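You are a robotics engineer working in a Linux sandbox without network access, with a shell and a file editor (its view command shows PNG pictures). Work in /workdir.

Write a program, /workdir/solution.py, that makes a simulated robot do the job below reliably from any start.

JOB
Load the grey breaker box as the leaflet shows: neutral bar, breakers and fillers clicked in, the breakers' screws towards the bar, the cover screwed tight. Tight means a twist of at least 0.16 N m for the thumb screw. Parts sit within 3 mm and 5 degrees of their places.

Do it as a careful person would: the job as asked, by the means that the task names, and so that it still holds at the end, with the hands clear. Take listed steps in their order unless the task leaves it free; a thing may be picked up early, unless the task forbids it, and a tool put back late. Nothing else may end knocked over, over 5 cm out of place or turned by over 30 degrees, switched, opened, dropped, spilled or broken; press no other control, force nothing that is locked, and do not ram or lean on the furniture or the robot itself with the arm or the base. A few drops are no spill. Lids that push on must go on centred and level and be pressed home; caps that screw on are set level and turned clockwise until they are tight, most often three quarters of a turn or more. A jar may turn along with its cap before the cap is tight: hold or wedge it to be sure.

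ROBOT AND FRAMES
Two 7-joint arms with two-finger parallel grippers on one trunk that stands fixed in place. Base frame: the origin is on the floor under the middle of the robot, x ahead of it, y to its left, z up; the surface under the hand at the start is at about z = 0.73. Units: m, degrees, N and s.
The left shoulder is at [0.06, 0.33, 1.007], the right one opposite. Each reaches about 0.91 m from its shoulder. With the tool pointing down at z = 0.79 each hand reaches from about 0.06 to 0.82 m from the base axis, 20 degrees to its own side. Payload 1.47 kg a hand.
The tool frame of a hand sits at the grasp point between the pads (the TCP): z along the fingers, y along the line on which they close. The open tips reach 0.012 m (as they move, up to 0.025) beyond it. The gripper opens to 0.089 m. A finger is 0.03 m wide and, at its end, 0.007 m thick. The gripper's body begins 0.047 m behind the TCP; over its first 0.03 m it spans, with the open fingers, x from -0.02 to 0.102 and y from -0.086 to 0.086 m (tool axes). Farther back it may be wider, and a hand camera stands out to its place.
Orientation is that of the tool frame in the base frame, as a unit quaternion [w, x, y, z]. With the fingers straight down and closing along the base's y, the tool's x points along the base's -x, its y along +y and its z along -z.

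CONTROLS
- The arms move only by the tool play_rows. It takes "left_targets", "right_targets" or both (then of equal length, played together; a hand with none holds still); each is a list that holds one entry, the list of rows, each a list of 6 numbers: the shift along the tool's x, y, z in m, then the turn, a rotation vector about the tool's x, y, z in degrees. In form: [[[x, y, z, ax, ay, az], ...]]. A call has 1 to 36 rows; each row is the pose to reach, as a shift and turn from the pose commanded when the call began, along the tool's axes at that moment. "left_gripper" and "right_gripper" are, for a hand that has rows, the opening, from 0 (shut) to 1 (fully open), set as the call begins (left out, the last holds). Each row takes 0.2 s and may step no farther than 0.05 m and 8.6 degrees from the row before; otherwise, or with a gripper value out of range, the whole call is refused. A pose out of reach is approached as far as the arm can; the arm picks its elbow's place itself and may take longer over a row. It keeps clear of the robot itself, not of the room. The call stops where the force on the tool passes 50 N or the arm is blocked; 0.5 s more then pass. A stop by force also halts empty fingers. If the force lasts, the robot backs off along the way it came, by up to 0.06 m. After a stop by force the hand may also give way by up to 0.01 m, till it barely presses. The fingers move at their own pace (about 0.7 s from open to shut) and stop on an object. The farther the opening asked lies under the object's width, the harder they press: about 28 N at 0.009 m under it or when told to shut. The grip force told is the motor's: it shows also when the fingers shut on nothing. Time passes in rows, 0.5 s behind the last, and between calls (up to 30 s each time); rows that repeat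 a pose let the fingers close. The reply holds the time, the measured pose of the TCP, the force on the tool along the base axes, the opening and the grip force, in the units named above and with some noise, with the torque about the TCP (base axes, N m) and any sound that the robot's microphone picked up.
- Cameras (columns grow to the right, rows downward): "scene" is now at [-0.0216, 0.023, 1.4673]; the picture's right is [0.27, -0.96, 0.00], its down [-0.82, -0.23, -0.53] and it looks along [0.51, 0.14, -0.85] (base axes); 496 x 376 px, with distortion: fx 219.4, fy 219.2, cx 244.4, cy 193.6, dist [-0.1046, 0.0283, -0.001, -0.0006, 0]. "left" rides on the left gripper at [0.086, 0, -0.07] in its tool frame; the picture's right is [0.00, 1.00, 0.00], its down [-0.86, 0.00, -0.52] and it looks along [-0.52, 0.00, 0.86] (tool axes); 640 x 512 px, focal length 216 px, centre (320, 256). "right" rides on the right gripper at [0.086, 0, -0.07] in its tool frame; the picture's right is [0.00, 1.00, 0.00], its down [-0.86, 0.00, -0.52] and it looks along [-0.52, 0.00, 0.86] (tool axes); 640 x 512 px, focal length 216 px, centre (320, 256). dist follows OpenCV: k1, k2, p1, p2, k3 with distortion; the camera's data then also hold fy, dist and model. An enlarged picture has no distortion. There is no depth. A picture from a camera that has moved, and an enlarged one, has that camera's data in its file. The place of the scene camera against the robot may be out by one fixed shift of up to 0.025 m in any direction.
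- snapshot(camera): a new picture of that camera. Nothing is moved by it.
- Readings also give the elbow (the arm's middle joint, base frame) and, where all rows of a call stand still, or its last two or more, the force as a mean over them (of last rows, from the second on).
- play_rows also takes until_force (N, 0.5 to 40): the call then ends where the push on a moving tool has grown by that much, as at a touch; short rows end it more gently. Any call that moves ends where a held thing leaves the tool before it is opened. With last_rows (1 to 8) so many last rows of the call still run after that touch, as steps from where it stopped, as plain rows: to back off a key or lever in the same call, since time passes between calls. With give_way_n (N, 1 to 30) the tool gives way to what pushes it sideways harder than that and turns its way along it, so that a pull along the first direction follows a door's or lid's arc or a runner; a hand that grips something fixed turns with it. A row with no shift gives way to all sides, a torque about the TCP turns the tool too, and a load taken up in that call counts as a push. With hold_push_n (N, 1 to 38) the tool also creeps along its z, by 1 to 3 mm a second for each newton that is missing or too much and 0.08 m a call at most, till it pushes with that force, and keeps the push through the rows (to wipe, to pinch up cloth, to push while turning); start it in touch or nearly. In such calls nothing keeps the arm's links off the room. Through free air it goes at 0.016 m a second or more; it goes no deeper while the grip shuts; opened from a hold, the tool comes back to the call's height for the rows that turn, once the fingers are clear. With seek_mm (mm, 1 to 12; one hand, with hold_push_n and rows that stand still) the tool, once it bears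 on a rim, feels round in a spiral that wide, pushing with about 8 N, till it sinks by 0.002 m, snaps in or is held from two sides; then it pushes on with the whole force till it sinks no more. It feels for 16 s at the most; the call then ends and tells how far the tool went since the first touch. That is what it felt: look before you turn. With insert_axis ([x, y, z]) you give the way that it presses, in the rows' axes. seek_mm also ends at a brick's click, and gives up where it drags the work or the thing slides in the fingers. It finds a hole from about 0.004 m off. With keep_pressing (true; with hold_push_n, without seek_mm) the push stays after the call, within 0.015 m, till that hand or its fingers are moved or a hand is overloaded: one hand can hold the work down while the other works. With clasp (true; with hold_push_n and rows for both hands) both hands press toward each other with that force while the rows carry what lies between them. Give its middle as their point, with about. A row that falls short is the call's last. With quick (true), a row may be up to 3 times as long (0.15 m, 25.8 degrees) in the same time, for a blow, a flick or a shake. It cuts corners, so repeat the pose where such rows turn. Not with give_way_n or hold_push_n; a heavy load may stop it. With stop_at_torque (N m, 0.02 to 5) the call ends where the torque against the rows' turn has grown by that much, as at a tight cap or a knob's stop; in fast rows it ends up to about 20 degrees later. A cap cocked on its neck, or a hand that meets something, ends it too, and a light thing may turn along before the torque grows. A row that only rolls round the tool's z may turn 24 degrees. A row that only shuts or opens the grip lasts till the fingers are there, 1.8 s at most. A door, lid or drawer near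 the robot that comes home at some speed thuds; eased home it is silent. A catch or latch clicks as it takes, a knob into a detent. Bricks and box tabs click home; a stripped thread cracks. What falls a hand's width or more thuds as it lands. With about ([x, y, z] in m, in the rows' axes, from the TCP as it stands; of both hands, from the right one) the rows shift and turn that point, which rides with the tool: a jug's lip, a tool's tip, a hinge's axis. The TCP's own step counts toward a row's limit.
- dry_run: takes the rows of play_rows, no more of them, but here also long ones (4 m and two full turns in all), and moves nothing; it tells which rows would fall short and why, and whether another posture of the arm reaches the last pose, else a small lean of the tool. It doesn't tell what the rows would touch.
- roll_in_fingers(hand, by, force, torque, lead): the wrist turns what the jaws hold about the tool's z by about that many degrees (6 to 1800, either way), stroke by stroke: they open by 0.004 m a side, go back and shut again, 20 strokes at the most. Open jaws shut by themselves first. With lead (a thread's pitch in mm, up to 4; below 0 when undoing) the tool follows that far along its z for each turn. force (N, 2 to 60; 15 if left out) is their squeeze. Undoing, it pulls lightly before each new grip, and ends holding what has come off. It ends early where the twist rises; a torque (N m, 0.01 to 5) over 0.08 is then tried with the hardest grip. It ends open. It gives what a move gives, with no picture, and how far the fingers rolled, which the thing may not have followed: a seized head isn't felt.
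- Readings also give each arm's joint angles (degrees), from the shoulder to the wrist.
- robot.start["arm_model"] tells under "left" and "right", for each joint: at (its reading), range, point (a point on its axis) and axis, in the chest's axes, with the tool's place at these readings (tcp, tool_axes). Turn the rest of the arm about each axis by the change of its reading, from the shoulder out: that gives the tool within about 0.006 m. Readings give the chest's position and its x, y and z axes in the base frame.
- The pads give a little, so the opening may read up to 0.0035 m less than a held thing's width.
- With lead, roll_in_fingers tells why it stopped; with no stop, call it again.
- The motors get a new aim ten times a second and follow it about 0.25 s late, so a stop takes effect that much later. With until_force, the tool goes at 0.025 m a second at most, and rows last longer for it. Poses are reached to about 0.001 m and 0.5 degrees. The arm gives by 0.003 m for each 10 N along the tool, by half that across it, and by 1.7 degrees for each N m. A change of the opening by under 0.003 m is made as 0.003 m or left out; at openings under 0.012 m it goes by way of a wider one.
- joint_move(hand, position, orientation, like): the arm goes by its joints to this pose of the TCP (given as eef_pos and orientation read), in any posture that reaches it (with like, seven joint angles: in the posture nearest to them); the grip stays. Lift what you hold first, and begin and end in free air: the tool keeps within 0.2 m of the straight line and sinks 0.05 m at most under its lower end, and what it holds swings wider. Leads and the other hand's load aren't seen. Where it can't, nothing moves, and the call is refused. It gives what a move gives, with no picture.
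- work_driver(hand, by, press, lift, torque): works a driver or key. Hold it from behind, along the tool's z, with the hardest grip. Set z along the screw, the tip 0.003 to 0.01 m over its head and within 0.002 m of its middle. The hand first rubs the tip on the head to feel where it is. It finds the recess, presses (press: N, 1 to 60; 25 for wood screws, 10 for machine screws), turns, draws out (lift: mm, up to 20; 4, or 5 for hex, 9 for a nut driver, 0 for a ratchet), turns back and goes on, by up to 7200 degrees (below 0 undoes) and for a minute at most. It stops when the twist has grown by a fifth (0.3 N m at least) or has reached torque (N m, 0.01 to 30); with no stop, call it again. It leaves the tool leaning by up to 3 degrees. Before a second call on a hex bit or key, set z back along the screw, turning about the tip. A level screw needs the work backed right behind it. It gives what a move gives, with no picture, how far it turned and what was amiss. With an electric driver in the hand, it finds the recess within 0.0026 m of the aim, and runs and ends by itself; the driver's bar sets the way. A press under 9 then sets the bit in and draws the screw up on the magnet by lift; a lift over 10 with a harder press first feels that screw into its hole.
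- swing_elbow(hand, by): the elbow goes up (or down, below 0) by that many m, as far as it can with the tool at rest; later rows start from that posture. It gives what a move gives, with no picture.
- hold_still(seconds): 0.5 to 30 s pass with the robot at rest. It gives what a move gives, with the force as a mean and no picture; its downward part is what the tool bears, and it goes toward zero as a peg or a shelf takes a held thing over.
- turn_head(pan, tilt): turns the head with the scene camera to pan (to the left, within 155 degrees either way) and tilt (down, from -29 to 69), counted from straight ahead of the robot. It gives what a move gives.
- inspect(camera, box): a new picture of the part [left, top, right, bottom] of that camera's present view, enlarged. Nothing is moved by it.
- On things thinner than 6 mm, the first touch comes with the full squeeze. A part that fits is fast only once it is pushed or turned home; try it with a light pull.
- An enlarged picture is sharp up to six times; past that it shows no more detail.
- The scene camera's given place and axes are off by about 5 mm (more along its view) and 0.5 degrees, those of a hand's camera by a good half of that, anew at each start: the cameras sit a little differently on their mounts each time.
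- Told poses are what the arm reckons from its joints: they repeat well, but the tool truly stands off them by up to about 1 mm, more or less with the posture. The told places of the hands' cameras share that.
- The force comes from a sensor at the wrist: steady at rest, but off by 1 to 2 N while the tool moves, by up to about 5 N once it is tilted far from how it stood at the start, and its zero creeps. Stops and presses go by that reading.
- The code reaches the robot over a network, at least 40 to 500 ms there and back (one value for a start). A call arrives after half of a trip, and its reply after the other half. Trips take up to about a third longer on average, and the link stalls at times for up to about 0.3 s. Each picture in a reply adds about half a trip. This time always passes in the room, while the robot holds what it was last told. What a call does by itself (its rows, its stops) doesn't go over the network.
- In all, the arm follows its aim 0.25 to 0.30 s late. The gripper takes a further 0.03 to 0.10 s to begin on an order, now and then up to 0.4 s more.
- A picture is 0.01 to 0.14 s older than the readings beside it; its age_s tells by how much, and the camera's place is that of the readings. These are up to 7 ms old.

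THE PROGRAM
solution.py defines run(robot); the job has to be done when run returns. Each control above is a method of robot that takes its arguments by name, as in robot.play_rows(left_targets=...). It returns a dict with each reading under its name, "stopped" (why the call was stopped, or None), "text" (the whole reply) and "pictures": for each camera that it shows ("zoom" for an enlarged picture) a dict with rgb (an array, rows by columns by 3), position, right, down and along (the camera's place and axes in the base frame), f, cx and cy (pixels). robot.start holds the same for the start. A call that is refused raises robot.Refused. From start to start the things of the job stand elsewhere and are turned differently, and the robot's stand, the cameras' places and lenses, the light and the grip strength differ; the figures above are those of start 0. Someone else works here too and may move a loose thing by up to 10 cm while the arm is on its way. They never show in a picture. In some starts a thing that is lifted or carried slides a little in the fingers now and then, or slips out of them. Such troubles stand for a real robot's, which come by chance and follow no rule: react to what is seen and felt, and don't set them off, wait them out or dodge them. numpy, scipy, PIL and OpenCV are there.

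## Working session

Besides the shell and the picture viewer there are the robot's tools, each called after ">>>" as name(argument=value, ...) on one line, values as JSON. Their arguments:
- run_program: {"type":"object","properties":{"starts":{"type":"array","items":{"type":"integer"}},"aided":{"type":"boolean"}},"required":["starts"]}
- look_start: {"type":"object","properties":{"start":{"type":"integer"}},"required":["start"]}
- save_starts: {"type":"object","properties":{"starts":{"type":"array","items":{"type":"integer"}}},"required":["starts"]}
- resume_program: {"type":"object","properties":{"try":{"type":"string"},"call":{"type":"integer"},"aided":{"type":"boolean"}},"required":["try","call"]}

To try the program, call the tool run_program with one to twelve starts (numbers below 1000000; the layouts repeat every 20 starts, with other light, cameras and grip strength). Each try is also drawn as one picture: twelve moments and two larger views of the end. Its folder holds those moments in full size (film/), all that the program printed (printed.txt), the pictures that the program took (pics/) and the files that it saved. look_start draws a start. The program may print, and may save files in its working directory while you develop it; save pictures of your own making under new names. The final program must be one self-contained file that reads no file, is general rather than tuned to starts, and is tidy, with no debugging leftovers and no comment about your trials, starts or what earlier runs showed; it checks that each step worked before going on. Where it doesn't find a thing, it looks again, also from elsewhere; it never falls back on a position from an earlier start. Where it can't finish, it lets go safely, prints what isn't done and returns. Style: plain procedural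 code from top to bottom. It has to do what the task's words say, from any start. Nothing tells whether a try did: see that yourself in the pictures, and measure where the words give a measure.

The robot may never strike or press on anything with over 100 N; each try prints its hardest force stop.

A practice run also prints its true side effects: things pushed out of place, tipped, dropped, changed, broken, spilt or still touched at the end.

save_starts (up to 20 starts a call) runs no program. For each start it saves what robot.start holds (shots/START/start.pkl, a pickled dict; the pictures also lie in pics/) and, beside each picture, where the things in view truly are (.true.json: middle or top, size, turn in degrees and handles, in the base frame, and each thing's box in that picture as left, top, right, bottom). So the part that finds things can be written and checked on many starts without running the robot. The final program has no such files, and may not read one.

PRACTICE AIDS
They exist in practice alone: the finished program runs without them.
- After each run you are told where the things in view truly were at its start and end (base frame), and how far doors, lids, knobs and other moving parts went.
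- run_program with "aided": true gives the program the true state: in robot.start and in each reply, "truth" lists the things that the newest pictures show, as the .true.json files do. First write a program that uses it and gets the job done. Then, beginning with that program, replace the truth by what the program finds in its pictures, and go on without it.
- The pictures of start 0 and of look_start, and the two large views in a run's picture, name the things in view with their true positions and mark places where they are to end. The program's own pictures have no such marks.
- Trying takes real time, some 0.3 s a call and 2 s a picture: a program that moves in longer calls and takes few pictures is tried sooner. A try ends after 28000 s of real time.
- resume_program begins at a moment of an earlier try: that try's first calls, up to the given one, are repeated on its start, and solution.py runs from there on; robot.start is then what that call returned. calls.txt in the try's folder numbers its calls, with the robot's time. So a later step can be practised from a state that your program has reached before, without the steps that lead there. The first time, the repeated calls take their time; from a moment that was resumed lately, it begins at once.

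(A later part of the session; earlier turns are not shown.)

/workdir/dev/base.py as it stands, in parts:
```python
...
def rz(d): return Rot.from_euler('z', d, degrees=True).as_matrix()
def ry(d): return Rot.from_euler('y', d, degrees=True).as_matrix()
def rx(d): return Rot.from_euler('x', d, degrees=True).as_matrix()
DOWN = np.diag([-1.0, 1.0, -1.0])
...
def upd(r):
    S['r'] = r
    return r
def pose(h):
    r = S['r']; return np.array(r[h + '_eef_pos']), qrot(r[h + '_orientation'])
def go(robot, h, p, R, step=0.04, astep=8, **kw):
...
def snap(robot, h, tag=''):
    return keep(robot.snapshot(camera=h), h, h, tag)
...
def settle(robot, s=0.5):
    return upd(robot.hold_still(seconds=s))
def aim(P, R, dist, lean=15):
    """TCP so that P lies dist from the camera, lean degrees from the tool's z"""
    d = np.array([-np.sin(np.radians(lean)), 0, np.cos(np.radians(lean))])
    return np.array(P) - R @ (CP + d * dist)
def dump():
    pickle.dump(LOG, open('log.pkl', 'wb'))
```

View /workdir/pics/m.png

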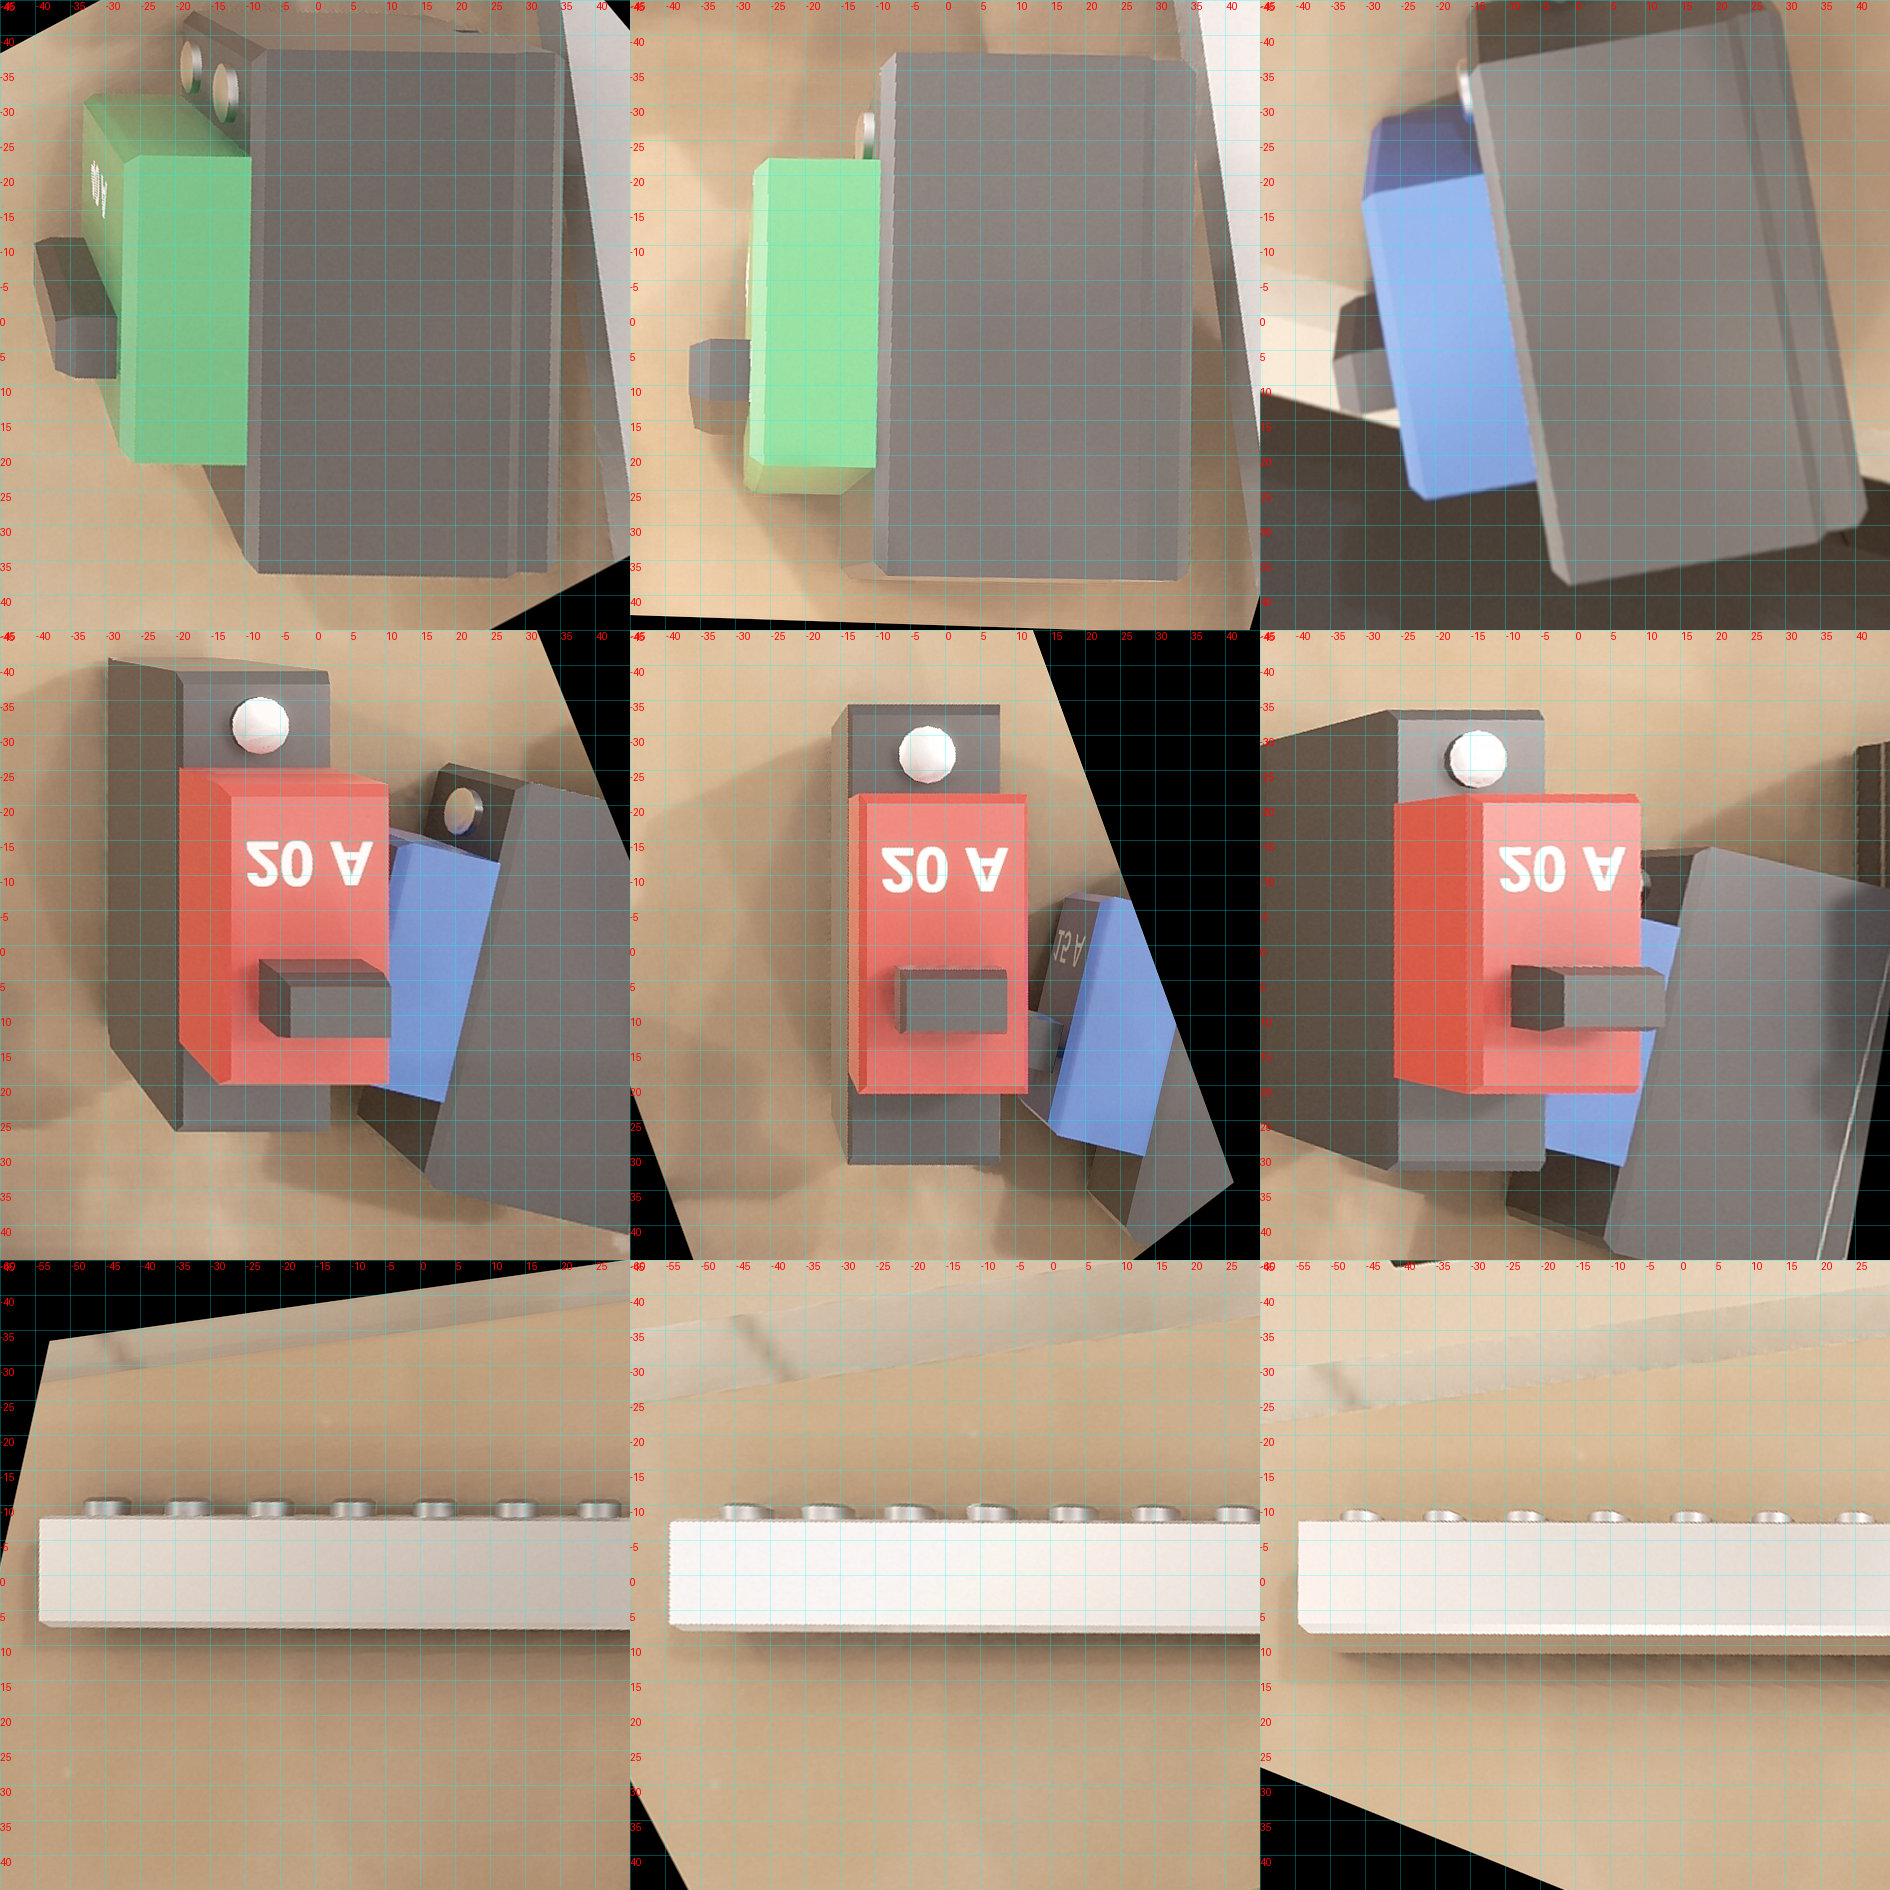

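View /workdir/pics/m2.png

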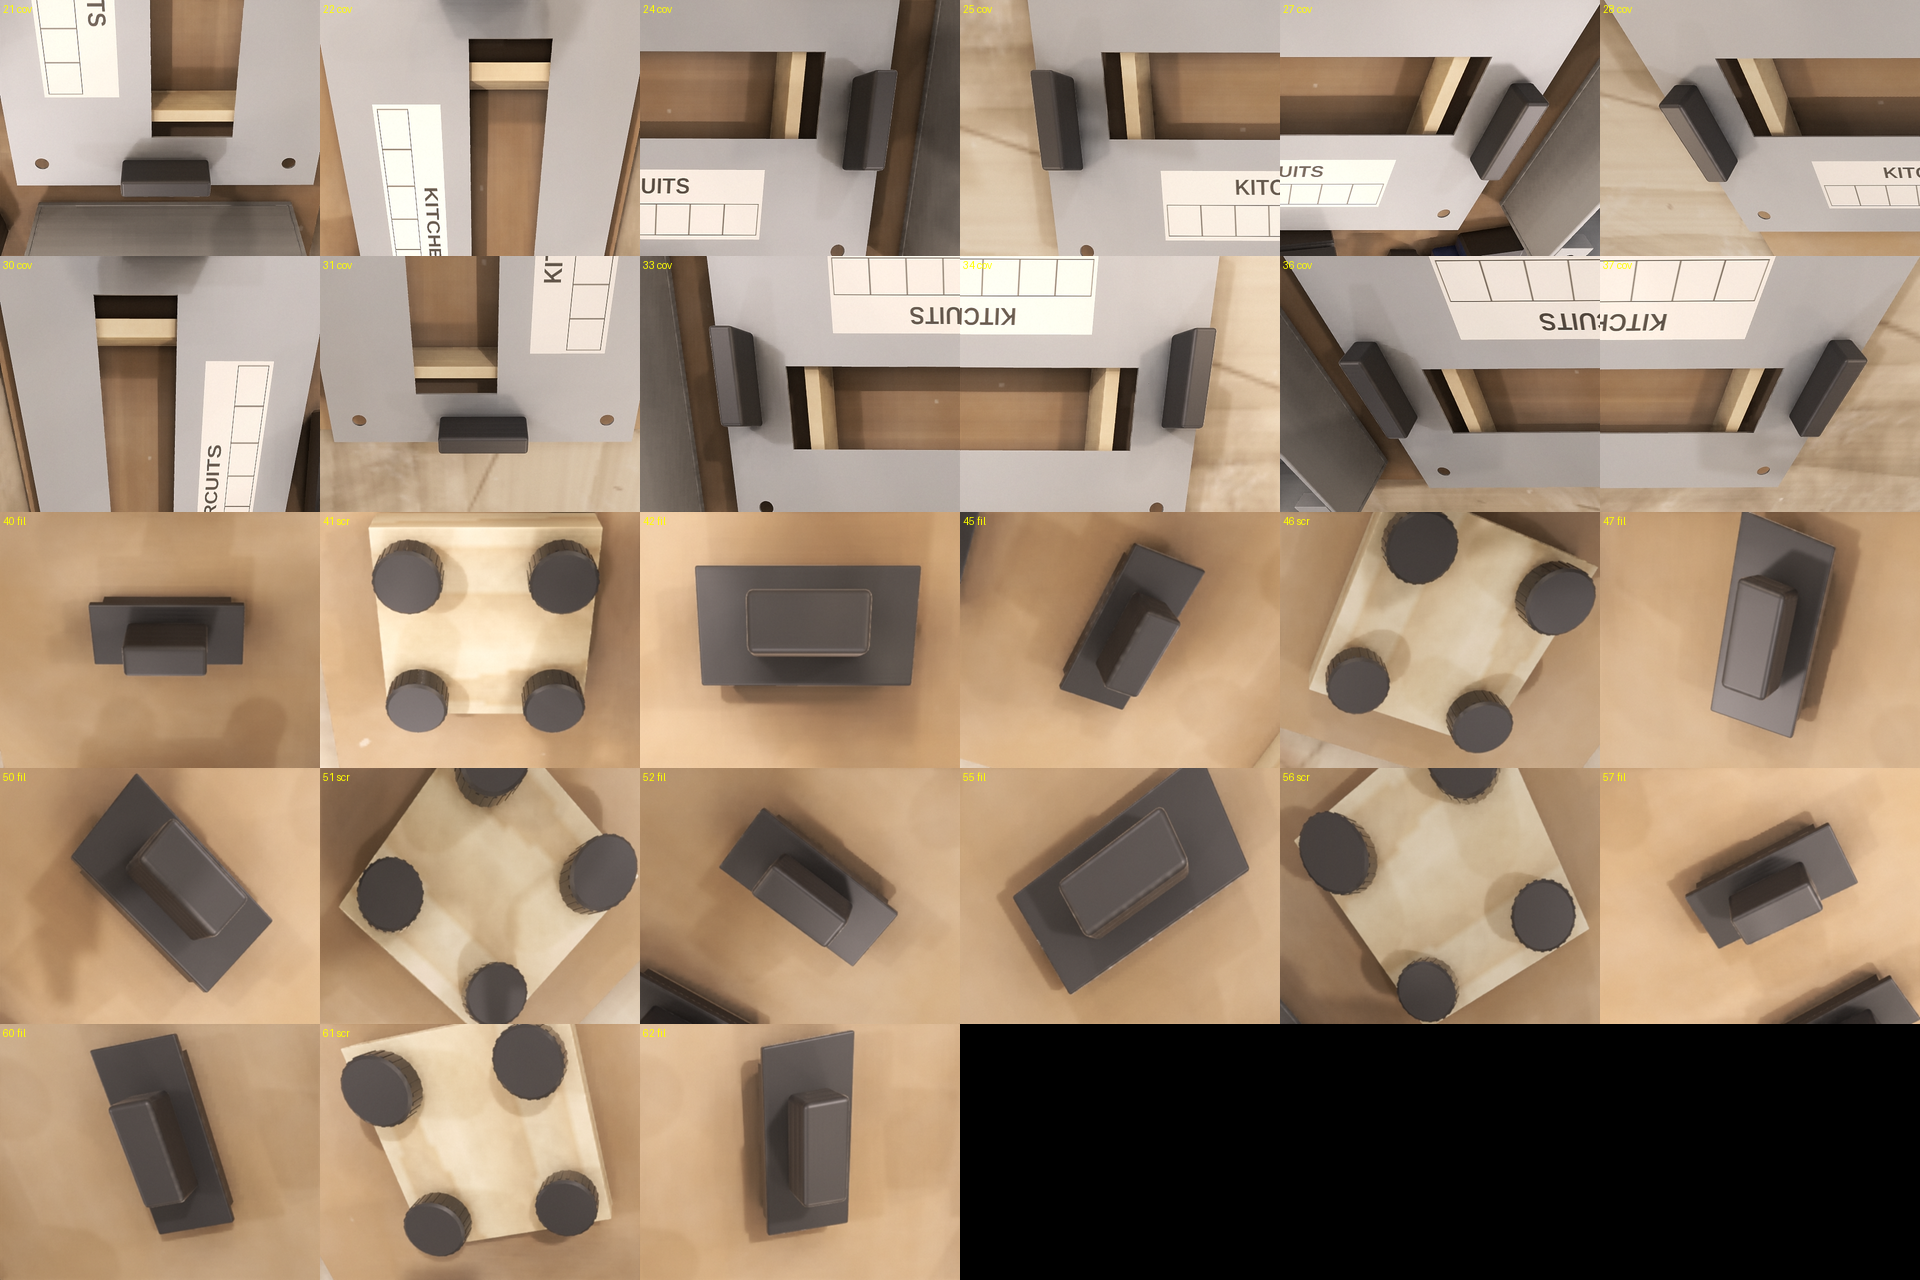

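```bash
cd /workdir; cat dev/base.py > solution.py; cat >> solution.py <<'EOF'
def go2(robot, pl, Rl, pr, Rr):
    rows = {}
    n = 1
    D = {}
    for h, p, R in (('left', pl, Rl), ('right', pr, Rr)):
        p0, R0 = pose(h)
        d = R0.T @ (np.array(p) - p0); w = Rot.from_matrix(R0.T @ R).as_rotvec(degrees=True)
        n = max(n, int(np.ceil(max(np.linalg.norm(d) / .04, np.linalg.norm(w) / 8)))); D[h] = np.r_[d, w]
    r = upd(robot.play_rows(**{h + '_targets': [[[float(v) for v in D[h] * min(1, (i + 1) / n)] for i in range(n + 2)]] for h in D}))
    if r['stopped']: print(r['stopped'])
def run(robot):
    upd(robot.start)
    T = [t for t in robot.start['truth'] if t['name'] == 'breaker housing'][0]
    H = np.array(T['centre'])
    C = [t for t in robot.start['truth'] if t['name'] == 'breaker cover'][0]['centre']
    x = C[0] - 0.15
    for yl, yr in ((0.52, 0.06), (0.32, -0.14), (0.12, -0.34)):
        go2(robot, [x, yl, 0.97], ry(10) @ DOWN, [x, yr, 0.97], ry(10) @ DOWN) if False else go2(robot, [x + 0.06, yl, 0.97], DOWN, [x + 0.06, yr, 0.97], DOWN)
        snap(robot, 'left', 'survey'); snap(robot, 'right', 'survey')
    for h, o, sg in (('left', 'right', 1), ('right', 'left', -1)):
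        go(robot, o, [0.40, -sg * 0.45, 1.0], DOWN)
        for yaw, tilt, roll, dist, lean in [(0, 0, 0, .25, 15), (0, -22, 0, .25, 10), (90, 0, 0, .28, 15), (180, 0, 0, .25, 15), (180, 25, 0, .25, 18)]:
            R = rz(sg * yaw) @ rx(roll) @ ry(tilt) @ DOWN
            p = aim(H, R, dist, lean); p[0] = min(p[0], 0.6)
            r = go(robot, h, p, R); settle(robot)
            print(h, yaw, r['stopped'], r[h + '_joint angles'], np.round(pose(h)[0] - p, 4))
            snap(robot, h, 'cal')
        go(robot, h, [0.45, sg * 0.25, 1.0], rz(sg * 170) @ DOWN)
    dump()
EOF
```

```text
(no output)
```

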